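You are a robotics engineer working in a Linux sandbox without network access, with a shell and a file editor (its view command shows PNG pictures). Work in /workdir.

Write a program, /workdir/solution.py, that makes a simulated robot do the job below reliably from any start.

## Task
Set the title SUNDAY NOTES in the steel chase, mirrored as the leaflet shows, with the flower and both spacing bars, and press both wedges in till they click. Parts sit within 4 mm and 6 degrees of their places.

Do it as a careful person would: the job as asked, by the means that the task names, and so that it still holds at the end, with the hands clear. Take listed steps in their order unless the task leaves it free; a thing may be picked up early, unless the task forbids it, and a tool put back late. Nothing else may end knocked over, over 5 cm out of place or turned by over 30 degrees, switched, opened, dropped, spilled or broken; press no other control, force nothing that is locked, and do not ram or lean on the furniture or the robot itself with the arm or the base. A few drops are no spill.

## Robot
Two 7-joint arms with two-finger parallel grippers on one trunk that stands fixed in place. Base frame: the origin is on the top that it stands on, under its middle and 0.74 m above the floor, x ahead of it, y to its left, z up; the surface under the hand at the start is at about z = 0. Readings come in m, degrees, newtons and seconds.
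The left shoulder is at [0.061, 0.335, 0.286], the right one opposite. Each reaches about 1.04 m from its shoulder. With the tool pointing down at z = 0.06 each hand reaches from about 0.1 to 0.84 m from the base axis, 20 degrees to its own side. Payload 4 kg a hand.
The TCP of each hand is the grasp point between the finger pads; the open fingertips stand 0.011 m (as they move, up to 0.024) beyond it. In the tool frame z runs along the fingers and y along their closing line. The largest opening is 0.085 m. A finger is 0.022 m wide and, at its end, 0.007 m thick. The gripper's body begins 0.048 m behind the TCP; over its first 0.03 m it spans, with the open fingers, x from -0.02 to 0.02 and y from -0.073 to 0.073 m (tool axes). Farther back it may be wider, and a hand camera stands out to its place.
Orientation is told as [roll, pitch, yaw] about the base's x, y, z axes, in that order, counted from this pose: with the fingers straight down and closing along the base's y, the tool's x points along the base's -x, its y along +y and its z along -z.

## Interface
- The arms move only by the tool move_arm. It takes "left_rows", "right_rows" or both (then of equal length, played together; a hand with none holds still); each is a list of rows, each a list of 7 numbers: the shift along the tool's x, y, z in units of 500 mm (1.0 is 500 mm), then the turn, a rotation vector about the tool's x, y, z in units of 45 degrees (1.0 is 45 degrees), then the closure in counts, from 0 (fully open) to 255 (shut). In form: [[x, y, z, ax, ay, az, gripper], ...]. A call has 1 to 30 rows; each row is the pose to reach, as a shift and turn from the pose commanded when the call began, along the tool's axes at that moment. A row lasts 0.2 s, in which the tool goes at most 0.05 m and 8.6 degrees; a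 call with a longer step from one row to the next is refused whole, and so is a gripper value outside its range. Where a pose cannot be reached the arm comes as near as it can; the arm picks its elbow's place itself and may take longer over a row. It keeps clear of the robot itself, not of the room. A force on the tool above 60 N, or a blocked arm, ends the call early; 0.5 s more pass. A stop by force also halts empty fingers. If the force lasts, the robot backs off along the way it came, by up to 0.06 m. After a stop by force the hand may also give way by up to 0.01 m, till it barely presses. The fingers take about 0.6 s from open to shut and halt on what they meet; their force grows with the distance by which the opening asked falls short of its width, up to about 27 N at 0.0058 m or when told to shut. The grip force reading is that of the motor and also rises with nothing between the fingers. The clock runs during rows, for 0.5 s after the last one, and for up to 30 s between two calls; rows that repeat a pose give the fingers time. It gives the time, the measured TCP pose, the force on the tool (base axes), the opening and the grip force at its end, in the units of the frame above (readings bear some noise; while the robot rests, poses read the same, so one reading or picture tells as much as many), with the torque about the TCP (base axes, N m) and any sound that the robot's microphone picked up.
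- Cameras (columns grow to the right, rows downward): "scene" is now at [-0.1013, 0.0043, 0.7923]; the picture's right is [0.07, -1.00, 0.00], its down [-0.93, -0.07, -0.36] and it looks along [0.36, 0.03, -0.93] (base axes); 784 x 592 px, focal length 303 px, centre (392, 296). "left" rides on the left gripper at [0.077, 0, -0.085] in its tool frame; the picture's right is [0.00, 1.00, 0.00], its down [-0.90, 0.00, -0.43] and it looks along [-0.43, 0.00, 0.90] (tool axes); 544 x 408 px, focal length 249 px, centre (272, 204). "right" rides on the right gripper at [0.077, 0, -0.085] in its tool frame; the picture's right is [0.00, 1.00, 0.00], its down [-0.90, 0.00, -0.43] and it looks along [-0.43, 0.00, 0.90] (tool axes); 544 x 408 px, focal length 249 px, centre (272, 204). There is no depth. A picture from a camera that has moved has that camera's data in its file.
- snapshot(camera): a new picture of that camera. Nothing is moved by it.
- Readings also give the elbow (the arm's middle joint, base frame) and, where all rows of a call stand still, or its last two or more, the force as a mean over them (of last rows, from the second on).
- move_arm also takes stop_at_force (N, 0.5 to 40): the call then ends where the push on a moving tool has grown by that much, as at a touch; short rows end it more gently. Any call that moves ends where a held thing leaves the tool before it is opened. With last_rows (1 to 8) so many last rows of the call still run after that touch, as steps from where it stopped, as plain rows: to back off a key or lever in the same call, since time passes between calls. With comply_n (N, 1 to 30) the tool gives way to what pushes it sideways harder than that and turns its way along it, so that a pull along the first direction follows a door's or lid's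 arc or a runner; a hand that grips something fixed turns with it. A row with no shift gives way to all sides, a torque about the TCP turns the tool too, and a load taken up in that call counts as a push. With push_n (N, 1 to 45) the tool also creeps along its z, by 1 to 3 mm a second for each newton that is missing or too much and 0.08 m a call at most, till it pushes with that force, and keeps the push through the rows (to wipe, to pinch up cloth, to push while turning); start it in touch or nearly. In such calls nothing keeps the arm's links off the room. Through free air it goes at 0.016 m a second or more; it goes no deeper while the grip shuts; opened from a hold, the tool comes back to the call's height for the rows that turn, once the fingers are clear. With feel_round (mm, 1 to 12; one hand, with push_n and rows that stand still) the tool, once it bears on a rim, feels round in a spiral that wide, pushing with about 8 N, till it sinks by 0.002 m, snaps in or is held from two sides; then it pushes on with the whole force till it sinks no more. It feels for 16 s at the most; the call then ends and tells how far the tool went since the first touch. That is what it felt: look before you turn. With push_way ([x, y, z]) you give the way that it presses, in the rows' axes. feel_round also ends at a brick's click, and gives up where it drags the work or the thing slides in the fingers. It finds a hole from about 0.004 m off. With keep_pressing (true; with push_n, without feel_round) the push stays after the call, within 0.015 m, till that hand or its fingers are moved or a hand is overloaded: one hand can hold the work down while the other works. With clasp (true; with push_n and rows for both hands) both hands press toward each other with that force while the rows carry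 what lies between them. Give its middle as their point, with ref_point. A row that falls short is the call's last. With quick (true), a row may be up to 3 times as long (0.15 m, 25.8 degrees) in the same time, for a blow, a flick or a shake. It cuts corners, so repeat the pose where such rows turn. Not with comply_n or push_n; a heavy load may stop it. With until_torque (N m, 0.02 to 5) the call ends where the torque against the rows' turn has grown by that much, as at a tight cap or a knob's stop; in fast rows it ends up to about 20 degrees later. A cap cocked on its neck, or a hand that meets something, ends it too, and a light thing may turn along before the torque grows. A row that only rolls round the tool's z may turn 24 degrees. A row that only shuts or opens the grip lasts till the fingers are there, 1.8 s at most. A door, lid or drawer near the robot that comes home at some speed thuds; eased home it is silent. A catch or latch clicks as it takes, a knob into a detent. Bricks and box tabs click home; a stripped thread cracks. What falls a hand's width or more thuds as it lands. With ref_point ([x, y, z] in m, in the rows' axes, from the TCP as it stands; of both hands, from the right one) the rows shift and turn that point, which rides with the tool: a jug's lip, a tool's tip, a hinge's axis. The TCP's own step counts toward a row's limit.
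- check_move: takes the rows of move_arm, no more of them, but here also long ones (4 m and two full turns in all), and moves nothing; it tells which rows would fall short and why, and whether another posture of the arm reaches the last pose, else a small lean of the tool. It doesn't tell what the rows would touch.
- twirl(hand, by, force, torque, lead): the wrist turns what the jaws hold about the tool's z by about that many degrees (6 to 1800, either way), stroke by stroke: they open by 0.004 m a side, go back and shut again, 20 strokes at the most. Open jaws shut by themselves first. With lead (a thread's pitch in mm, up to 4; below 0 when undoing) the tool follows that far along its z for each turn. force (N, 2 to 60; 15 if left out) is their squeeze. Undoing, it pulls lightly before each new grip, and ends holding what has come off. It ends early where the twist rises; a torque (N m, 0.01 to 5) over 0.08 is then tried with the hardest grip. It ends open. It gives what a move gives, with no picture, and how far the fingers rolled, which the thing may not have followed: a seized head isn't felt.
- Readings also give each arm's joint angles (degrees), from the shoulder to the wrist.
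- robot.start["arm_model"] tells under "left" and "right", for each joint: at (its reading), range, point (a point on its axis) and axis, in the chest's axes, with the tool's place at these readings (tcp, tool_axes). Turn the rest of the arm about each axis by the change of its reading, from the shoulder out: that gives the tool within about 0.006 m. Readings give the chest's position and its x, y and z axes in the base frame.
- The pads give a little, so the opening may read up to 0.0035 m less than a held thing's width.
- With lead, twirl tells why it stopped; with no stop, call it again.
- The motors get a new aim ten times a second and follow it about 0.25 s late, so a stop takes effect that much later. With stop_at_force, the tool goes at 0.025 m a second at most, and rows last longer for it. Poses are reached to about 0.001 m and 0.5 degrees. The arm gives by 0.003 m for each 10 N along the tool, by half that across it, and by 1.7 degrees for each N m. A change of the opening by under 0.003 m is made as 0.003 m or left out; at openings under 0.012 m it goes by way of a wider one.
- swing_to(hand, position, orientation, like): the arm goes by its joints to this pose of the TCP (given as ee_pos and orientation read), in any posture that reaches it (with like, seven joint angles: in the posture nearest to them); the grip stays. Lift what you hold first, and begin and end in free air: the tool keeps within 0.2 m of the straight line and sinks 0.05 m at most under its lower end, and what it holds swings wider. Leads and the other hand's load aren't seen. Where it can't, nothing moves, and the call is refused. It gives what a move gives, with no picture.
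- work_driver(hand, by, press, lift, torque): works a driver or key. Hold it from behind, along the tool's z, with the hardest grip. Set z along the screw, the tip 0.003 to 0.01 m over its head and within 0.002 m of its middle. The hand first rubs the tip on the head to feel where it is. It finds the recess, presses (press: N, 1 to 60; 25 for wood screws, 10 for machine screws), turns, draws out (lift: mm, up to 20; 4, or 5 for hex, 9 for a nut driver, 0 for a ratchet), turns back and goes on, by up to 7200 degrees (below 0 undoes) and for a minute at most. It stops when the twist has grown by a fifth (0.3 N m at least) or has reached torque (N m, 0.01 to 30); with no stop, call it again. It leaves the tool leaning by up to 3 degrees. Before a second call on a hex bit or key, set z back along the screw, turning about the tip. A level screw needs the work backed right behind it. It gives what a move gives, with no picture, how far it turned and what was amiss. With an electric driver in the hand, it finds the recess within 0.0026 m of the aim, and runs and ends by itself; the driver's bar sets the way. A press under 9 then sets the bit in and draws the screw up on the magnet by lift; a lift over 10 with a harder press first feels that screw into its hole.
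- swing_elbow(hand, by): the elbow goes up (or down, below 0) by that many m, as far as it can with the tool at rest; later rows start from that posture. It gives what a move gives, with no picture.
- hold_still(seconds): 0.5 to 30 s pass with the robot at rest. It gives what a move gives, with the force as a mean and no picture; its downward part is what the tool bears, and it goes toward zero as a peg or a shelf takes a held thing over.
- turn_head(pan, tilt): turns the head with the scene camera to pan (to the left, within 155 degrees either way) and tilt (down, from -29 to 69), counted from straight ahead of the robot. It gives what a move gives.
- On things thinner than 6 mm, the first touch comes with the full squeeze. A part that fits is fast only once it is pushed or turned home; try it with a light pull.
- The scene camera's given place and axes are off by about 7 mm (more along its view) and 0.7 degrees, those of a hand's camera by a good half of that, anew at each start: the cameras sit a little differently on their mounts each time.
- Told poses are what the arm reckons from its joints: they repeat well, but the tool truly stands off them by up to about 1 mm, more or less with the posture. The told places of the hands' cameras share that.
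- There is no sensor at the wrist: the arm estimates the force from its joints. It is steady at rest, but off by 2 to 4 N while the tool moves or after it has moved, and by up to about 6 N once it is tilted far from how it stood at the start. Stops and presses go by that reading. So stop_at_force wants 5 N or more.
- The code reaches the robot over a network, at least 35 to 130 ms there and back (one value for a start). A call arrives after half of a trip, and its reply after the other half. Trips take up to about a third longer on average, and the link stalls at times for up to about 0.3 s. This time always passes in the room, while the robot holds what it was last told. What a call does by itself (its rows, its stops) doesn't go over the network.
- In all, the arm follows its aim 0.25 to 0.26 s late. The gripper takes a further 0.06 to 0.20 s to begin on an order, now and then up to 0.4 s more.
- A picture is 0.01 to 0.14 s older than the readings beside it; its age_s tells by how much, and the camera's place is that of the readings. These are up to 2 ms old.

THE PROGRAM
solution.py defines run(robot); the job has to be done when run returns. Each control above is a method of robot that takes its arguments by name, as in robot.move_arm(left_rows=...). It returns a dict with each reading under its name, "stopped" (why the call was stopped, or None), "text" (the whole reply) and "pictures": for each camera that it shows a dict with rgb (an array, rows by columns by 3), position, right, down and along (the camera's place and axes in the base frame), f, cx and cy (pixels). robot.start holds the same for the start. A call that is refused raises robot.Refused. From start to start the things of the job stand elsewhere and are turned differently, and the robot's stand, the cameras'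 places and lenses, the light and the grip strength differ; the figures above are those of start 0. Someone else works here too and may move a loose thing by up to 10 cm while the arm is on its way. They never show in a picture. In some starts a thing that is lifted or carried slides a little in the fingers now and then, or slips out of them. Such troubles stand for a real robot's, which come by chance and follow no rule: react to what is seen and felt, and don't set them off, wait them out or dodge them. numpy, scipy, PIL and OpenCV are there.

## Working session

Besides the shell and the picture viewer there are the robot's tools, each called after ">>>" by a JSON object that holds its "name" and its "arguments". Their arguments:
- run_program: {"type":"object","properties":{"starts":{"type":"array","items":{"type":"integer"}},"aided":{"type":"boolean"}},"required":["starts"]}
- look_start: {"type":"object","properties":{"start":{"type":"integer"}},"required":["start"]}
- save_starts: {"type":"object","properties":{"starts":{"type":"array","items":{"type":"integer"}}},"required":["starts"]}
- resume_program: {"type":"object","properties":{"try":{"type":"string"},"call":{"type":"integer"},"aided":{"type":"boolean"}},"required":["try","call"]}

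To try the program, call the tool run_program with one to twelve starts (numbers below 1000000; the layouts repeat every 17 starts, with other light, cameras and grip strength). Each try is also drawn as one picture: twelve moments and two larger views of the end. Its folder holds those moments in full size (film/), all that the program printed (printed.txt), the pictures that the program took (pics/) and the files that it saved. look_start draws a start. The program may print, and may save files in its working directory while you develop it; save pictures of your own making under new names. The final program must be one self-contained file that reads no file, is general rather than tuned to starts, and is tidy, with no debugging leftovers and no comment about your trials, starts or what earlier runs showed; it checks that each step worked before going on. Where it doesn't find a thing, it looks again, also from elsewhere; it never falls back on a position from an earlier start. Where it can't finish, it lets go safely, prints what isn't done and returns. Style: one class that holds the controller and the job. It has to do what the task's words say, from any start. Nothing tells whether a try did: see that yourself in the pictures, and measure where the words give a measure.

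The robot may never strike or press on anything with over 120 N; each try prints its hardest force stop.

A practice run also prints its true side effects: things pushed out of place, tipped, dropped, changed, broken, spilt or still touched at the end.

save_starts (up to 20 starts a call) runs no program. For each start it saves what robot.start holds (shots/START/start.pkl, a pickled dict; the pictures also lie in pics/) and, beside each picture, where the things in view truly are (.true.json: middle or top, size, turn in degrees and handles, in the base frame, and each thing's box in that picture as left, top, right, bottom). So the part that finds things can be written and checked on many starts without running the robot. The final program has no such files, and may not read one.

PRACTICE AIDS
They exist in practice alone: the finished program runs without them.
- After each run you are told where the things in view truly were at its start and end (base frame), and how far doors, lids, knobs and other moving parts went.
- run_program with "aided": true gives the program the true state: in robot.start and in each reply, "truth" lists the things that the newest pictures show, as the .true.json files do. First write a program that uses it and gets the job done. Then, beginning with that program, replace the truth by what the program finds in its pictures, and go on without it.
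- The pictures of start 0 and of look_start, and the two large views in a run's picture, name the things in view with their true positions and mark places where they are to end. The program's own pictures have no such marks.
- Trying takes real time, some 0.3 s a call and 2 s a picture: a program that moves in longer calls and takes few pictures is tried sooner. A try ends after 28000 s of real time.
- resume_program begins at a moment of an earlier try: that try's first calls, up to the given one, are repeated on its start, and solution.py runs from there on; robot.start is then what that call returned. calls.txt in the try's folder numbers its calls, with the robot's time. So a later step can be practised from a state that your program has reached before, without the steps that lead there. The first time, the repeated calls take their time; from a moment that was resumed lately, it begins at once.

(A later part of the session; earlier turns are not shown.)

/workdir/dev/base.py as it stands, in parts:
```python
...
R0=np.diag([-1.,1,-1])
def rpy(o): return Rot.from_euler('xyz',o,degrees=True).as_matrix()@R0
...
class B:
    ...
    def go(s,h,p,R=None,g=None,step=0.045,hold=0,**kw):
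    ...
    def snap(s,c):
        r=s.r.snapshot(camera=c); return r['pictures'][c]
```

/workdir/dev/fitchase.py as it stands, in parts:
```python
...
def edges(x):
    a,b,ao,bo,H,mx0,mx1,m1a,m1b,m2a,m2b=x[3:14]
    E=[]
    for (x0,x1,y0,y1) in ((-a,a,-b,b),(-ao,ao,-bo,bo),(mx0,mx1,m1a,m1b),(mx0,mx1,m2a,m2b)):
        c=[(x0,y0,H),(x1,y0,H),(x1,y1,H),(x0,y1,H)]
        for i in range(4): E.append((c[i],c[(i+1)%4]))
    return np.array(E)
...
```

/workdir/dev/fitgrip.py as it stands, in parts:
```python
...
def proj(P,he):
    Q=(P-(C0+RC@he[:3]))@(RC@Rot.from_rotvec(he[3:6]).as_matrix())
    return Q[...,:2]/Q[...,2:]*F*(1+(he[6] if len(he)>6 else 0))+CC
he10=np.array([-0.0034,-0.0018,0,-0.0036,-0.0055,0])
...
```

```bash
cd /workdir; cat > dev/kin1.py <<'E'
import pickle, numpy as np
from scipy.spatial.transform import Rotation as Rot
np.set_printoptions(suppress=True,linewidth=170)
d=pickle.load(open(f'shots/10/start.pkl','rb'))
L=pickle.load(open('runs/004_start10/log.pkl','rb'))
ch=np.array(d['chest position'])
def fk(m,q):
    R=np.eye(3); t=np.zeros(3); P=[];A=[]
    for p,a,q0,qi in zip(m['point'],m['axis'],m['at'],q):
        p=np.array(p);a=np.array(a)/np.linalg.norm(a)
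        P.append(R@p+t);A.append(R@a)
        Rj=Rot.from_rotvec(a*(qi-q0),degrees=True).as_matrix()
        t=t+R@(p-Rj@p); R=R@Rj
    return R@np.array(m['tcp'])+t+ch, R@np.array(m['tool_axes']).T, np.array(P)+ch,np.array(A)
def track(m,q,p1,R1,W=np.ones(7),n=40):
    q=np.array(q,float); p0,R0,_,_=fk(m,q); rv=Rot.from_matrix(R0.T@R1).as_rotvec()
    for i in range(1,n+3):
        s=min(1,i/n); pt=p0+(p1-p0)*s; Rt=R0@Rot.from_rotvec(rv*s).as_matrix()
        p,R,P,A=fk(m,q); e=np.r_[pt-p,Rot.from_matrix(Rt@R.T).as_rotvec()]
        J=np.r_[np.cross(A,p-P).T,A.T]
        q+=np.degrees(W*(np.linalg.pinv(J*W)@e))
    return q
LL=[l for l in L if 'q' in l]
for a,b in zip(LL[:-1],LL[1:]):
    if a['h']!=b['h']: continue
    m=d['arm_model'][a['h']]
    p,R,P,A=fk(m,b['q'])
    q=track(m,a['q'],*b['pose'])
    print(b['h'],np.round((p-b['pose'][0])*1000,1),np.array(b['q']),np.round(q-b['q'],1), np.round(P[3],2))
E
python3 dev/kin1.py | cut -c1-175
```

```text
right [ 0.  -0.1  0.2] [ 34.6  32.5 -29.7 110.1  22.7  43.2 102.7] [ 0.3 -0.1  0.4  0.  -0.3 -0.1  0.3] [ 0.25 -0.21  0.64]
right [0.3 0.  0.4] [ 27.5  43.1 -42.   97.3  27.9  61.6 145.2] [-0.3  0.3 -0.7  0.1  0.6  0.1 -0.5] [ 0.32 -0.2   0.6 ]
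right [0.2 0.3 0.1] [ 17.1  45.2 -58.7 109.9  48.6  54.2 170.3] [ 3.  -3.3  6.2  0.1 -5.1 -3.7  4.6] [ 0.34 -0.25  0.59]
right [-0.3  0.4 -0.1] [ 29.6  72.6 -89.7  95.2  71.1 108.  175.4] [  6.3 -22.4  32.4   0.3 -19.6 -26.9  15.4] [ 0.41 -0.14  0.42]
right [ 0.5 -0.2 -0.4] [  3.9  71.6 -95.9 129.1  86.5  78.8 104.7] [ 0.   0.1 -0.2  0.  -0.   0.2 -0.1] [ 0.46 -0.32  0.42]
right [-0.1 -0.1 -0.1] [ 33.7  57.8 -74.  123.6  82.2  82.5  28.6] [-1.2  5.6 -6.   0.   1.9  7.6 -1.2] [ 0.36 -0.14  0.52]
right [ 0.2 -0.2 -0.1] [  1.3  65.9 -86.7 109.8  63.2  70.1  27.9] [ 0.  -0.   0.1 -0.1 -0.1 -0.1  0.1] [ 0.44 -0.33  0.46]
right [ 0.2 -0.1 -0.3] [ 13.   56.4 -74.1 108.4  60.8  67.1 -20.6] [ 0.2 -0.6  0.7  0.  -0.6 -0.7  0.5] [ 0.4  -0.26  0.52]
right [-0.7  0.2 -0.2] [  3.3  37.3 -69.8 131.4  76.9  36.4 -68.2] [-1.3  2.8 -3.6 -0.   1.8  3.9 -1.7] [ 0.31 -0.32  0.62]
right [ 0.1 -0.1 -0. ] [ 23.9  58.3 -71.3 102.1  61.   77.7   5.5] [ 0.1 -0.   0.   0.   0.   0.  -0. ] [ 0.39 -0.19  0.51]
right [0.2 0.6 0.2] [ -8.4  76.3 -93.7 133.4  60.8  71.8  58.6] [ 0.  -0.2  0.3  0.  -0.1 -0.2  0.2] [ 0.46 -0.4   0.39]
right [-0.1  0.3 -0.2] [  9.7  73.2 -96.  134.8  63.8  80.3  77.2] [ 0.1  0.2 -0.2  0.   0.   0.3 -0.2] [ 0.46 -0.27  0.41]
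right [-0.2  0.1 -0.1] [ 19.6  78.9 -88.1  97.9  61.   77.7  65.6] [-0.  -0.3  0.4  0.1 -0.3 -0.4  0.2] [ 0.45 -0.2   0.37]
right [-0.4  0.2 -0.1] [-12.8  82.2 -89.9  83.3  62.9  97.3 108.2] [-0.   0.1 -0.2 -0.   0.1  0.1 -0.1] [ 0.46 -0.43  0.35]
right [ 0.1  0.1 -0.2] [-45.9  80.9 -95.4 119.2  60.2  95.8 105.3] [-0.  -0.1  0.1 -0.  -0.1 -0.1  0. ] [ 0.34 -0.64  0.36]
right [-0.2  0.5 -0.3] [ -8.7  83.  -89.1  67.3  66.  102.2 119.4] [-0.1 -0.1  0.1  0.  -0.1 -0.1  0. ] [ 0.47 -0.4   0.34]
right [-0.5  0.3 -0. ] [-12.4  81.4 -91.3  97.9  61.6  91.7  94.3] [-0.  -0.1  0.1 -0.  -0.  -0.1 -0. ] [ 0.46 -0.43  0.36]
right [-0.   0.2  0. ] [ -5.3  80.  -94.1 105.5  70.   96.  118.5] [-0.   0.2 -0.2  0.   0.1  0.2 -0.1] [ 0.47 -0.38  0.37]
right [-0.2  0.  -0.2] [  8.   77.6 -89.7 113.5  61.3  74.8  62.1] [-0.   0.3 -0.4  0.   0.3  0.3 -0.2] [ 0.47 -0.28  0.38]
right [-0.1  0.5  0.2] [ 21.   76.  -91.7 112.5  66.3  85.9  87.4] [-0.1 -0.2  0.2  0.1 -0.1 -0.3  0.1] [ 0.44 -0.2   0.39]
right [ 0.9 -0.1  0.5] [  8.8  83.  -87.9  61.8  64.   97.9 107.9] [-0.  -0.   0.1  0.2 -0.2 -0.2 -0.1] [ 0.47 -0.28  0.34]
right [ 0.3 -0.1  0.2] [ 24.7  67.1 -69.7 102.4  90.2  89.6  38.8] [-0.1  0.5 -0.6 -0.   0.4  0.7 -0. ] [ 0.41 -0.18  0.46]
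right [ 0.2 -0.6 -0.2] [ 23.9  70.9 -71.2  78.2  73.6  95.2  20.6] [ 0.1 -0.2  0.4 -0.  -0.3 -0.3  0.2] [ 0.43 -0.18  0.43]
right [ 0.   0.  -0.6] [ 15.4  70.1 -72.1  75.9  63.7  88.2 -13.7] [-0.   0.  -0.2  0.   0.1  0.1 -0. ] [ 0.44 -0.23  0.43]
right [-0.   0.2 -0.1] [  3.6  69.7 -81.5 112.5  94.6  74.4  89.3] [ 0.  -0.1  0.1  0.1  0.  -0.1 -0.1] [ 0.45 -0.32  0.44]
right [-0.1  0.4  0.2] [ -9.   76.3 -87.8 109.7  87.9  65.8 149.4] [-0.  -0.1  0.1  0.1 -0.  -0.1 -0.1] [ 0.46 -0.4   0.39]
right [ 0.9 -0.3  0.5] [  6.8  70.9 -78.7  86.7  69.7  80.2  90.3] [ 0.1  0.   0.1 -0.  -0.1 -0.   0. ] [ 0.45 -0.29  0.43]
right [ 0.8 -0.   0.3] [-36.8  61.  -94.  135.9  66.9  72.5  83.3] [ 0.   0.2 -0.1  0.1 -0.   0.1 -0. ] [ 0.34 -0.56  0.5 ]
left [ 0.2  0.5 -0. ] [ -6.1  65.  -57.   73.8  38.3  81.5 130.6] [-0.   0.2 -0.5 -0.1  0.4  0.3 -0.2] [0.44 0.38 0.47]
left [-0.1  0.   0.5] [-40.   56.3 -59.  100.   43.1  74.6 144.5] [-0.   0.1 -0.  -0.   0.1 -0.  -0. ] [0.32 0.56 0.52]
left [0.3 0.  0.1] [ -3.4  62.5 -57.7  82.4  36.9  76.1 122.8] [-0.  -0.   0.   0.1 -0.  -0.1 -0.1] [0.43 0.36 0.48]
left [-0.3  0.3 -0.3] [-42.7  52.2 -61.2 114.1  42.9  66.9 137.4] [ 0.  -0.1  0.1  0.  -0.1 -0.2  0.1] [0.3  0.56 0.55]
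left [ 0.2 -0.2 -0.1] [-18.7  65.9 -55.5  70.5  41.3  85.6 145.2] [-0.2  0.3 -0.7  0.1  0.6  0.3 -0.3] [0.42 0.46 0.46]
left [ 0.5  0.4 -0.1] [  7.9  59.  -60.2  89.   29.   71.8 109.1] [-0.   0.1 -0.1  0.  -0.  -0.   0. ] [0.42 0.29 0.51]
left [0.7 0.2 0.1] [ 12.2  38.3 -48.1 111.4  26.3  42.4  62.1] [ 0.6 -0.4  0.9  0.  -1.  -0.3  0.9] [0.31 0.28 0.62]
left [-0.2 -0.1 -0. ] [ 35.2  33.  -26.9 110.8  21.9  41.1  14.9] [-0.1  0.  -0.1 -0.1  0.1  0.1 -0. ] [0.25 0.2  0.64]
left [ 0.2  0.2 -0.2] [ 57.4  32.9 -28.7 126.   67.4  44.2  39.9] [-0.  -0.  -0.1  0.1  0.1 -0.  -0.1] [0.19 0.14 0.64]
left [ 0.1  0.3 -0.2] [ 15.   55.9 -68.3  98.6  47.7  73.1 128. ] [ 3.9 -6.7 11.1  0.2 -8.7 -6.7  7.6] [0.4  0.25 0.53]
left [0.7 0.6 0.1] [  9.4  58.1 -77.7 111.1  62.7  69.  158.4] [ 0.1 -0.1  0.1  0.  -0.  -0.1  0. ] [0.41 0.28 0.51]
left [-0.1  0.5 -0.1] [   0.1   66.1 -129.   103.8   53.6  117.1  175.4] [-14.  -18.3  17.6  -0.3  -9.5 -21.5  21.1] [0.44 0.35 0.46]
left [0.1 0.3 0.4] [   0.    66.2 -129.1  103.3   53.4  117.3  175.7] [ 0.   0.1 -0.   0.1  0.  -0.1 -0. ] [0.44 0.35 0.46]
```

```bash
cd /workdir
python3 - <<'E'
import pickle,sys,numpy as np,cv2
sys.path.insert(0,'dev')
import fitgrip as fg
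from scipy.ndimage import map_coordinates
S,HE,tag=pickle.load(open('dev/grip.pkl','rb'))
fg.he10[:]=HE[21]
L=pickle.load(open('runs/004_start10/log.pkl','rb'))
for l in L:
    if l['tag'].startswith('fingers'):
        w=l['w']; g=l['pic']['rgb'].astype(np.float32).mean(2)
        z=np.arange(0,0.03,0.0001); P=np.c_[np.full_like(z,0.0108),np.full_like(z,w/2+0.003),z]
        p=fg.proj(P,HE[21]); pr=map_coordinates(g,[p[:,1],p[:,0]],order=1)
        print(l['tag'],w,z[np.argmax(pr[8:]-pr[:-8])+4])
ims=[]
for s in (0,2,4,5,14,15):
    d=pickle.load(open(f'shots/{s}/start.pkl','rb'))['pictures']['scene']
    xs=1.3-np.arange(340)*0.005; ys=1.1-np.arange(440)*0.005
    X,Y=np.meshgrid(xs,ys,indexing='ij'); D=np.stack([X,Y,0*X],-1)-d['position']
    z=D@d['along']; u=D@d['right']/z*d['f']+d['cx']; v=D@d['down']/z*d['f']+d['cy']
    im=cv2.remap(d['rgb'],u.astype(np.float32),v.astype(np.float32),1)[:,:,::-1].copy()
    im=cv2.resize(im,None,fx=1.4,fy=1.4)
    for x in np.arange(-0.2,1.3,0.2):
        for y in np.arange(-1,1.1,0.2): cv2.circle(im,(int((1.1-y)*280),int((1.3-x)*280)),3 if abs(x)+abs(y)<1e-6 else 1,(0,255,255),-1)
    ims.append(im)
cv2.imwrite('dev/m1.png',np.vstack([np.hstack(ims[:3]),np.hstack(ims[3:])]))
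E
cat dev/base.py > solution.py; cat >> solution.py <<'E'
def run(robot):
    b=B(robot); log=[]
    def sw(h,p,o,like=None):
        t=b.st['time_s']; q0=np.array(b.st[h+'_joint angles'])
        try:
            kw={} if like is None else dict(like=like)
            b.st=robot.swing_to(hand=h,position=p,orientation=o,**kw)
            print(h,'dt %.2f'%(b.st['time_s']-t),'dq',np.round(b.st[h+'_joint angles']-q0),b.st[h+'_joint angles'],np.round(np.array(b.st[h+'_ee_pos'])-p,4),b.st[h+'_orientation'],b.st['stopped'])
        except robot.Refused as e: print('refused',e)
    sw('left',[0.4,0.15,0.3],[0,0,0],[28,20,0,90,0,70,62])
    print(b.st['text'][:200])
    sw('right',[0.4,-0.33,0.3],[0,0,0],[0,20,0,90,0,70,90])
    sw('right',[0.4,-0.33,0.3],[0,0,-170],[0,20,0,90,0,70,-80])
    sw('right',[0.4,-0.33,0.3],[0,0,-240],[0,20,0,90,0,70,-150])
    sw('right',[0.4,-0.33,0.3],[0,0,60],[0,20,0,90,0,70,150])
    sw('right',[0.4,-0.33,0.3],[0,0,0],[-40,40,-70,90,40,70,130])
    sw('right',[0.4,-0.08,0.27],[0,-62,90],[-40,40,-70,90,40,70,130])
    log.append(dict(pic=b.snap('right'),st=dict(b.st)))
    b.go('left',[0.4,0.15,0.3],rpy([0,0,0]),g=150,hold=3); sw('left',[0.4,0.15,0.3],[0,0,90]); log.append(dict(pic=b.snap('right'),st=dict(b.st)))
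    sw('left',[0.3,0.45,0.45],[0,0,0])
    sw('right',[0.35,-0.2,0.25],[0,-50,150])
    log.append(dict(pic=b.snap('right'),st=dict(b.st)))
    sw('right',[0.25,-0.25,0.15],[0,-50,130])
    log.append(dict(pic=b.snap('right'),st=dict(b.st)))
    sw('right',[0.3,-0.1,0.15],[0,0,0],[44,20,0,110,0,50,46])
    r=robot.check_move(right_rows=[[0.1*i,0.03*i,0,0,0,0,0] for i in range(1,7)]); print(r.keys(),r['text'])
    r=robot.check_move(right_rows=[[0.1*i,-0.1*i,0,0,0,0,0] for i in range(1,7)]); print(r['text'])
    p0=np.array([0.3,-0.1,0.15])
    rng=np.random.default_rng(0); c=p0.copy()
    for sc in (0.001,0.001,0.001,0.003,0.003,0.003,0.01,0.01,0.01,0.025,0.025,0.025):
        d=rng.uniform(-1,1,3)*sc; c+=R0@d
        b.st=robot.move_arm(right_rows=[[*(d/0.5),0,0,0,0]]); e1=np.array(b.st['right_ee_pos'])-c
        b.st=robot.hold_still(seconds=0.5); print(sc,np.round(R0@d*1e3,1),np.round(e1*1e3,1),np.round((np.array(b.st['right_ee_pos'])-c)*1e3,1),b.st['right_orientation'],b.st['right_force'])
    pickle.dump(log,open('log.pkl','wb'))
E
```

```text
[[ 11.   42.6   7.9  11.   48.4   7.9]
 [ -6.2  42.5   9.7   6.8  42.5  10. ]
 [ -9.4  42.5 -19.8  -9.4  42.5   5.7]
 [  7.   56.8  -8.8   7.   56.2 -21.4]
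 [ 18.    7.4 -52.7  18.   12.9 -52.7]
 [ 18.    0.5 -54.3  18.    5.8 -52.9]
 [  0.   31.8 -46.4   0.   38.8 -38.2]
 [  7.   62.6 -31.    7.   67.2 -33.1]
 [ 13.   73.3 -40.1  13.   72.5 -45.7]]
fingers 0.0852 0.0077
fingers60 0.0653 0.0187
fingers120 0.0452 0.019200000000000002
fingers150 0.0352 0.0201
fingers170 0.0283 0.021
fingers200 0.0185 0.0211
fingers255 0.0 0.0211
fingers0 0.0848 0.008400000000000001
```

>>> {"name": "run_program", "arguments": {"starts": [10], "aided": true}}

```text
start 10: the program ran to its end; ended at 93 s after 43 calls; force stops 0; side effects: none; picture: runs/007_start10/film.png
truly, at the start (base frame, m): letter s block middle [0.149, -0.142, 0.012], turned -26.0 degrees; letter u block middle [0.118, 0.257, 0.012], turned 32.0 degrees; letter n block middle [0.174, 0.077, 0.012], turned -8.0 degrees; letter d block middle [0.476, 0.138, 0.012], turned 57.0 degrees; letter a block middle [0.39, 0.379, 0.016], turned 138.0 degrees; letter y block middle [0.432, -0.136, 0.012], turned -82.0 degrees; spacing bar middle [0.416, 0.245, 0.007], turned -87.0 degrees; letter n block middle [0.423, 0.102, 0.012], turned 173.0 degrees; letter o block middle [0.293, -0.335, 0.017], turned -89.0 degrees; letter t block middle [0.5, -0.138, 0.012], turned -66.0 degrees; letter e block middle [0.32, 0.357, 0.017], turned 127.0 degrees; letter s block middle [0.354, -0.118, 0.012], turned 36.0 degrees; flower block middle [0.173, -0.015, 0.012], turned 84.0 degrees; spacing bar middle [0.521, -0.267, 0.007], turned 140.0 degrees; locking wedge middle [0.519, 0.277, 0.009], turned -144.0 degrees; locking wedge middle [0.444, 0.019, 0.009], turned -18.0 degrees
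truly, at the end (base frame, m): letter s block middle [0.149, -0.142, 0.012], turned -26.0 degrees; letter u block middle [0.118, 0.257, 0.012], turned 32.0 degrees; letter n block middle [0.174, 0.077, 0.012], turned -8.0 degrees; letter d block middle [0.476, 0.138, 0.012], turned 57.0 degrees; letter a block middle [0.39, 0.379, 0.016], turned 138.0 degrees; letter y block middle [0.432, -0.136, 0.012], turned -82.0 degrees; spacing bar middle [0.416, 0.245, 0.007], turned -87.0 degrees; letter n block middle [0.423, 0.102, 0.012], turned 173.0 degrees; letter o block middle [0.293, -0.335, 0.017], turned -89.0 degrees; letter t block middle [0.5, -0.138, 0.012], turned -66.0 degrees; letter e block middle [0.32, 0.357, 0.017], turned 127.0 degrees; letter s block middle [0.354, -0.118, 0.012], turned 36.0 degrees; flower block middle [0.173, -0.015, 0.012], turned 84.0 degrees; spacing bar middle [0.521, -0.267, 0.007], turned 140.0 degrees; locking wedge middle [0.519, 0.277, 0.009], turned -144.0 degrees; locking wedge middle [0.444, 0.019, 0.009], turned -18.0 degrees
107.0] [-0.0001  0.0003  0.0004] [0.5, -61.8, 89.6] None
left dt 4.20 dq [ 38. -11.  56.   1. -19.  -4. -70.] [19.9, 11.8, -9.3, 94.8, 1.7, 73.6, 60.6] [-0.0003  0.0005 -0.0001] [0.1, 0.2, 89.9] None
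left dt 10.70 dq [-122.  -23.  -48.  -10.  -11.   28. -197.] [-102.1, -11.2, -57.4, 84.3, -9.6, 101.5, -136.7] [-0.0003 -0.0001  0.0005] [0.0, -0.1, -0.1] None
right dt 3.90 dq [ 37.  -9.  49. -31.  17. -62.  36.] [-13.7, 37.1, -24.1, 90.3, 163.8, -94.8, 143.2] [0.0003 0.0006 0.0002] [-0.1, -49.7, 149.9] None
right dt 2.30 dq [-16.  -2.   6.  32.  -4.  28.  13.] [-30.1, 35.2, -18.5, 122.4, 159.9, -66.6, 156.1] [ 0.0005 -0.0001  0.0005] [0.2, -50.1, 129.9] None
right dt 7.40 dq [  31.   -8.  -39.   -3. -129.  116.  -52.] [0.7, 27.2, -57.5, 119.7, 30.8, 48.9, 103.6] [ 0.      0.     -0.0001] [0.3, -0.2, 0.0] None
dict_keys(['stopped', 'text', 'right hand would fall short', 'truth', 'pictures']) right hand would fall short: row 5, 6 (row 5: the arm would meet the robot's body; short by 0.017 m and 0.0 degrees; no clear posture reaches the last pose from here; it does with the tool turned by [21.0, 21.0, 0.0] degrees about the base axes)
right hand would fall short: row 3, 4, 5, 6 (row 3: joint 4 at its end (1 is at the shoulder); short by 0.036 m and 0.0 degrees; no clear posture reaches the last pose from here; it does with the tool turned by [11.0, -11.0, 0.0] degrees about the base axes)
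0.001 [-0.3 -0.5  0.9] [0.5 0.5 0.1] [-0.2 -0.  -0.2] [0.3, -0.2, 0.1] [-0.3, 0.6, 0.0]
0.001 [ 1.   0.6 -0.8] [ 0.1 -0.6 -0.2] [-0.1 -0.6 -0.2] [0.3, -0.2, 0.1] [-0.7, 0.2, 0.4]
0.001 [-0.2  0.5 -0.1] [ 0.  -0.1 -0. ] [-0.1 -0.1 -0.1] [0.3, -0.2, 0.1] [-0.6, -0.3, 0.3]
0.003 [-2.6  1.9  3. ] [-0.2  0.1  0.4] [-0.3  0.1  0.1] [0.3, -0.2, 0.1] [-0.3, -1.2, -0.5]
0.003 [-2.1 -2.8 -1.4] [0.2 0.4 0.1] [0.3 0.4 0.2] [0.3, -0.2, 0.1] [-0.4, -0.7, 0.6]
0.003 [ 1.9  2.2 -0.2] [-0.2 -0.2  0.2] [-0.2 -0.2  0.2] [0.3, -0.2, 0.1] [-0.5, -1.6, 0.8]
0.01 [ 4.  -1.5  9.4] [-0.6 -0.6  0.5] [-0.8 -0.6  0.2] [0.3, -0.2, 0.1] [-0.3, -0.1, -0.1]
0.01 [ 7.5  3.4 -2.9] [-0.2 -0.1 -0.3] [-0.2 -0.1 -0.2] [0.3, -0.2, 0.1] [0.0, -0.7, 0.9]
0.01 [-2.3 -2.3 -9.9] [-0.2 -0.3 -0. ] [-0.2 -0.3  0.3] [0.3, -0.2, 0.1] [0.7, -0.8, 1.0]
0.025 [-24.    9.3  -7.5] [-0.  -0.1 -0.2] [ 0.2 -0.1 -0.2] [0.3, -0.2, 0.1] [1.7, 0.1, 0.8]
0.025 [-9.4 -5.6 18.2] [-0.2 -0.2  0.7] [-0.5  0.  -0.4] [-0.1, 0.1, 0.1] [1.0, -0.4, 0.1]
0.025 [-11.1   1.3   9.5] [ 0.9 -0.3  0.2] [ 0.8 -0.1 -0.1] [-0.1, 0.1, 0.1] [1.2, -0.6, -0.8]
```

View /workdir/dev/m1.png

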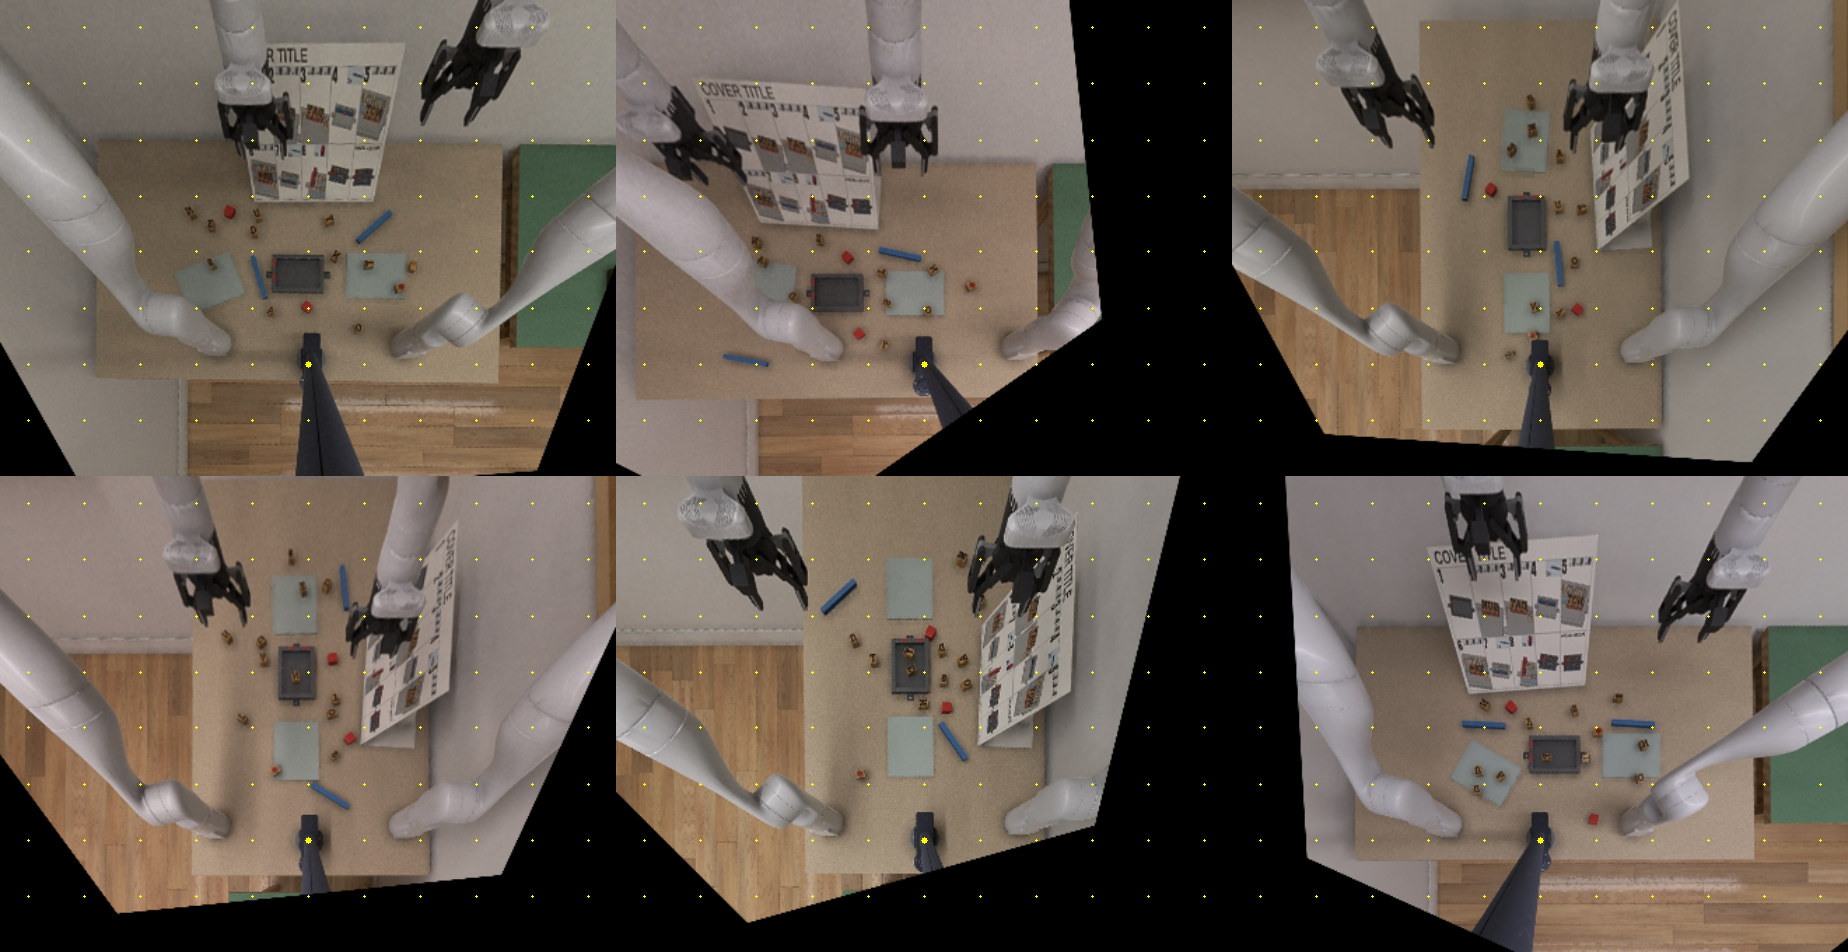

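```bash
cd /workdir; head -20 runs/007_start10/printed.txt | cut -c1-220; python3 - <<'E'
import pickle,numpy as np,cv2
L=pickle.load(open('runs/007_start10/log.pkl','rb'))
ims=[(255*np.clip(l['pic']['rgb'][::-1,::-1,::-1]/190.,0,1)**0.7).astype(np.uint8) for l in L]
cv2.imwrite('dev/m1.png',cv2.resize(np.vstack([np.hstack(ims[:2]),np.hstack(ims[2:])]),None,fx=1.4,fy=1.4))
E
```

```text
left dt 1.60 dq [ 13.  -6.  -2.   6.  -4.  -2. -16.] [-18.2, 22.5, -64.8, 93.5, 20.8, 77.3, 130.4] [-0.0003 -0.0003  0.0003] [0.0, 0.0, 0.0] None
time_s: 1.6
left_ee_pos: [0.3997, 0.1497, 0.3003]
left_orientation: [0.0, 0.0, 0.0]
left_force: [-0.1, -2.0, -0.5]
left_torque: [0.13, 0.1, 0.09]
left_grip_width: 0.0852
left_gripper_force: 0.1
left_j
right dt 3.50 dq [-63.  -4. -40.  13.   5.   2.  20.] [-59.1, 18.8, -76.4, 100.7, 19.0, 75.4, 158.7] [-0.0002  0.0003 -0.0001] [-0.1, -0.1, 0.1] None
right dt 8.50 dq [  23.  -10.   36.    0.  -13.   -3. -155.] [-36.1, 8.4, -40.9, 101.1, 5.7, 72.6, 3.8] [-0.0003  0.0005 -0.0001] [-0.1, 0.0, -169.9] None
right dt 4.60 dq [-16.   5. -21.  -0.   6.   1. -77.] [-51.7, 13.0, -62.3, 100.7, 12.0, 73.7, -73.2] [ 0.0001  0.0004 -0.0002] [0.1, 0.0, 120.2] None
right dt 13.20 dq [  2.  44. -54.  -0.  39.  32. 248.] [-49.4, 56.9, -116.6, 100.6, 50.8, 105.6, 175.1] [0.     0.     0.0001] [0.2, 0.1, 59.9] None
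right dt 2.20 dq [-11. -29.  28.  -0. -22. -25. -28.] [-60.7, 28.1, -88.8, 100.4, 28.7, 80.4, 146.6] [0.0001 0.0001 0.0001] [-0.2, 0.1, -0.2] None
right dt 7.40 dq [  10.   18.   16.   21.  118. -113.  -40.] [-50.7, 46.1, -72.9, 121.0, 147.1, -32.3, 107.0] [-0.0001  0.0003  0.0004] [0.5, -61.8, 89.6] None
left dt 4.20 dq [ 38. -11.  56.   1. -19.  -4. -70.] [19.9, 11.8, -9.3, 94.8, 1.7, 73.6, 60.6] [-0.0003  0.0005 -0.0001] [0.1, 0.2, 89.9] None
left dt 10.70 dq [-122.  -23.  -48.  -10.  -11.   28. -197.] [-102.1, -11.2, -57.4, 84.3, -9.6, 101.5, -136.7] [-0.0003 -0.0001  0.0005] [0.0, -0.1, -0.1] None
right dt 3.90 dq [ 37.  -9.  49. -31.  17. -62.  36.] [-13.7, 37.1, -24.1, 90.3, 163.8, -94.8, 143.2] [0.0003 0.0006 0.0002] [-0.1, -49.7, 149.9] None
right dt 2.30 dq [-16.  -2.   6.  32.  -4.  28.  13.] [-30.1, 35.2, -18.5, 122.4, 159.9, -66.6, 156.1] [ 0.0005 -0.0001  0.0005] [0.2, -50.1, 129.9] None
right dt 7.40 dq [  31.   -8.  -39.   -3. -129.  116.  -52.] [0.7, 27.2, -57.5, 119.7, 30.8, 48.9, 103.6] [ 0.      0.     -0.0001] [0.3, -0.2, 0.0] None
```

View /workdir/dev/m1.png

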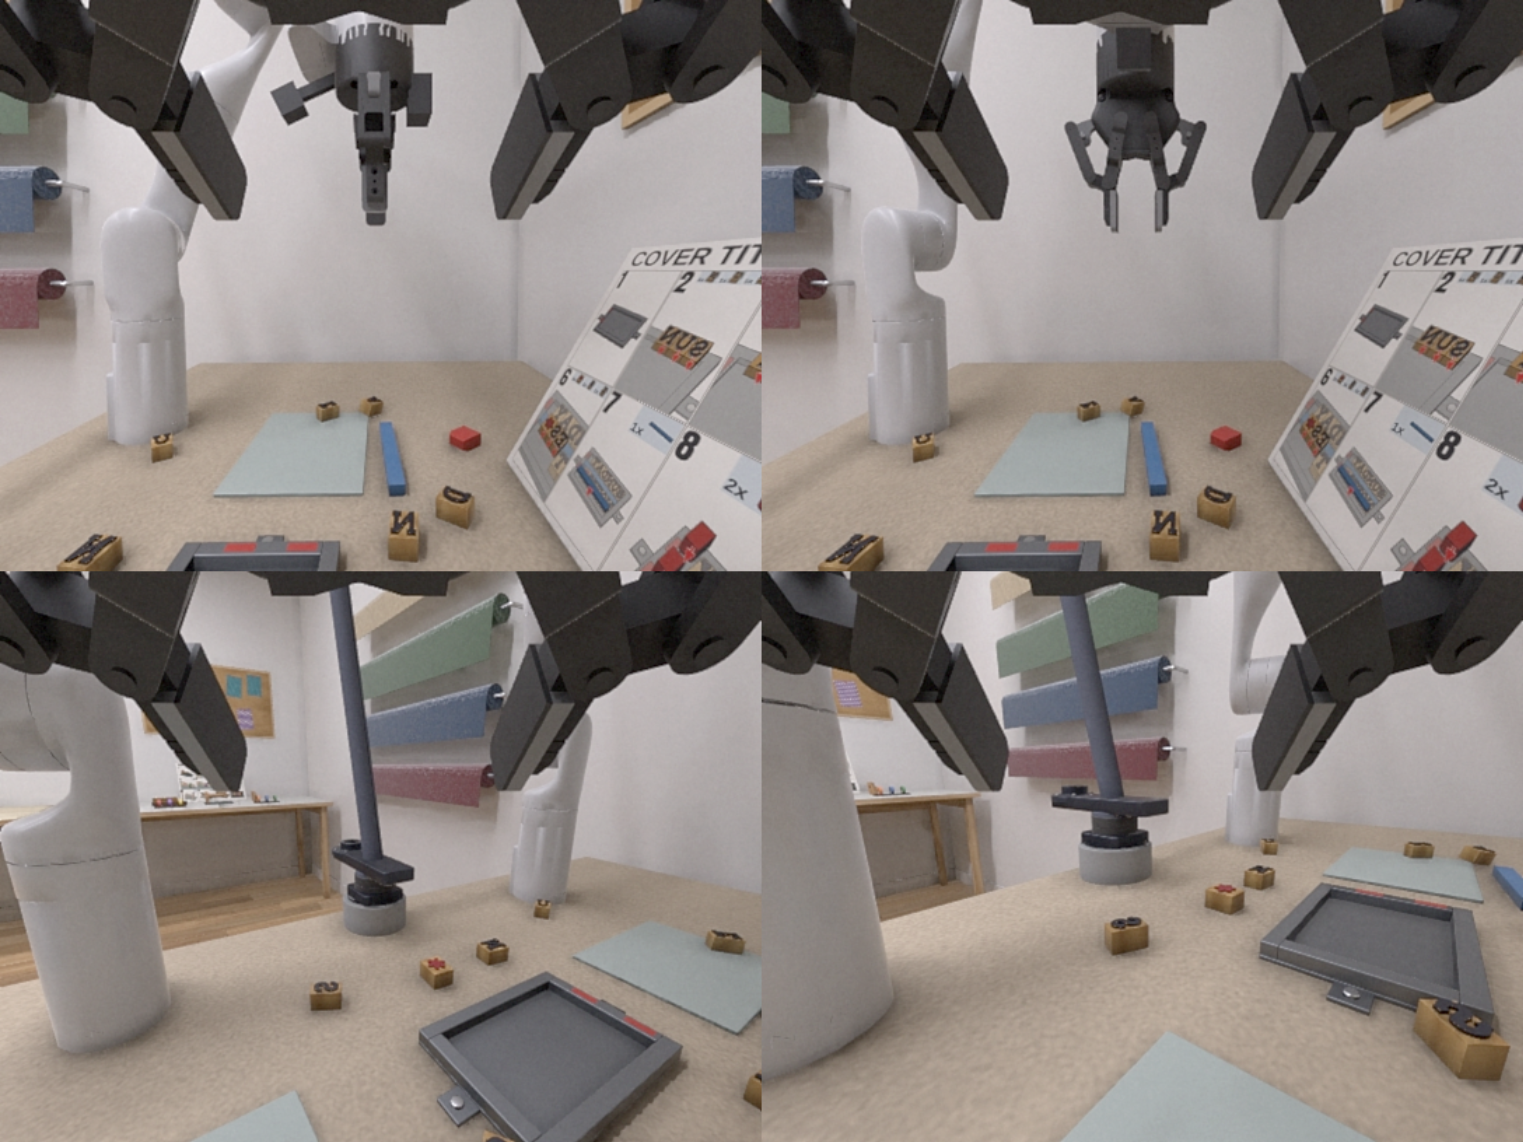

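```bash
cd /workdir
python3 - <<'E'
import pickle,numpy as np,cv2
rows=[]
for s,cam in ((13,'scene'),(8,'scene'),(10,'left'),(4,'right')):
    im=pickle.load(open(f'shots/{s}/start.pkl','rb'))['pictures'][cam]['rgb']
    im=im[130:390,130:650] if cam=='scene' else im[:260,:520]
    L=np.log(cv2.GaussianBlur(im.astype(np.float32),(0,0),0.7)+4)
    a=L[...,0]-L[...,1]; b=L[...,1]-L[...,2]
    ref=np.median(a),np.median(b); print(s,cam,ref)
    g=lambda x:cv2.applyColorMap(np.clip(128+x*255,0,255).astype(np.uint8),cv2.COLORMAP_JET)
    rows.append(np.hstack([im[:,:,::-1],g(a-ref[0]),g(b-ref[1])]))
cv2.imwrite('dev/m1.png',np.vstack(rows))
E
```

```text
13 scene (np.float32(0.056258917), np.float32(0.13204384))
8 scene (np.float32(0.13183212), np.float32(0.13870156))
10 left (np.float32(0.13094282), np.float32(0.14038241))
4 right (np.float32(0.12481284), np.float32(0.10992813))
```

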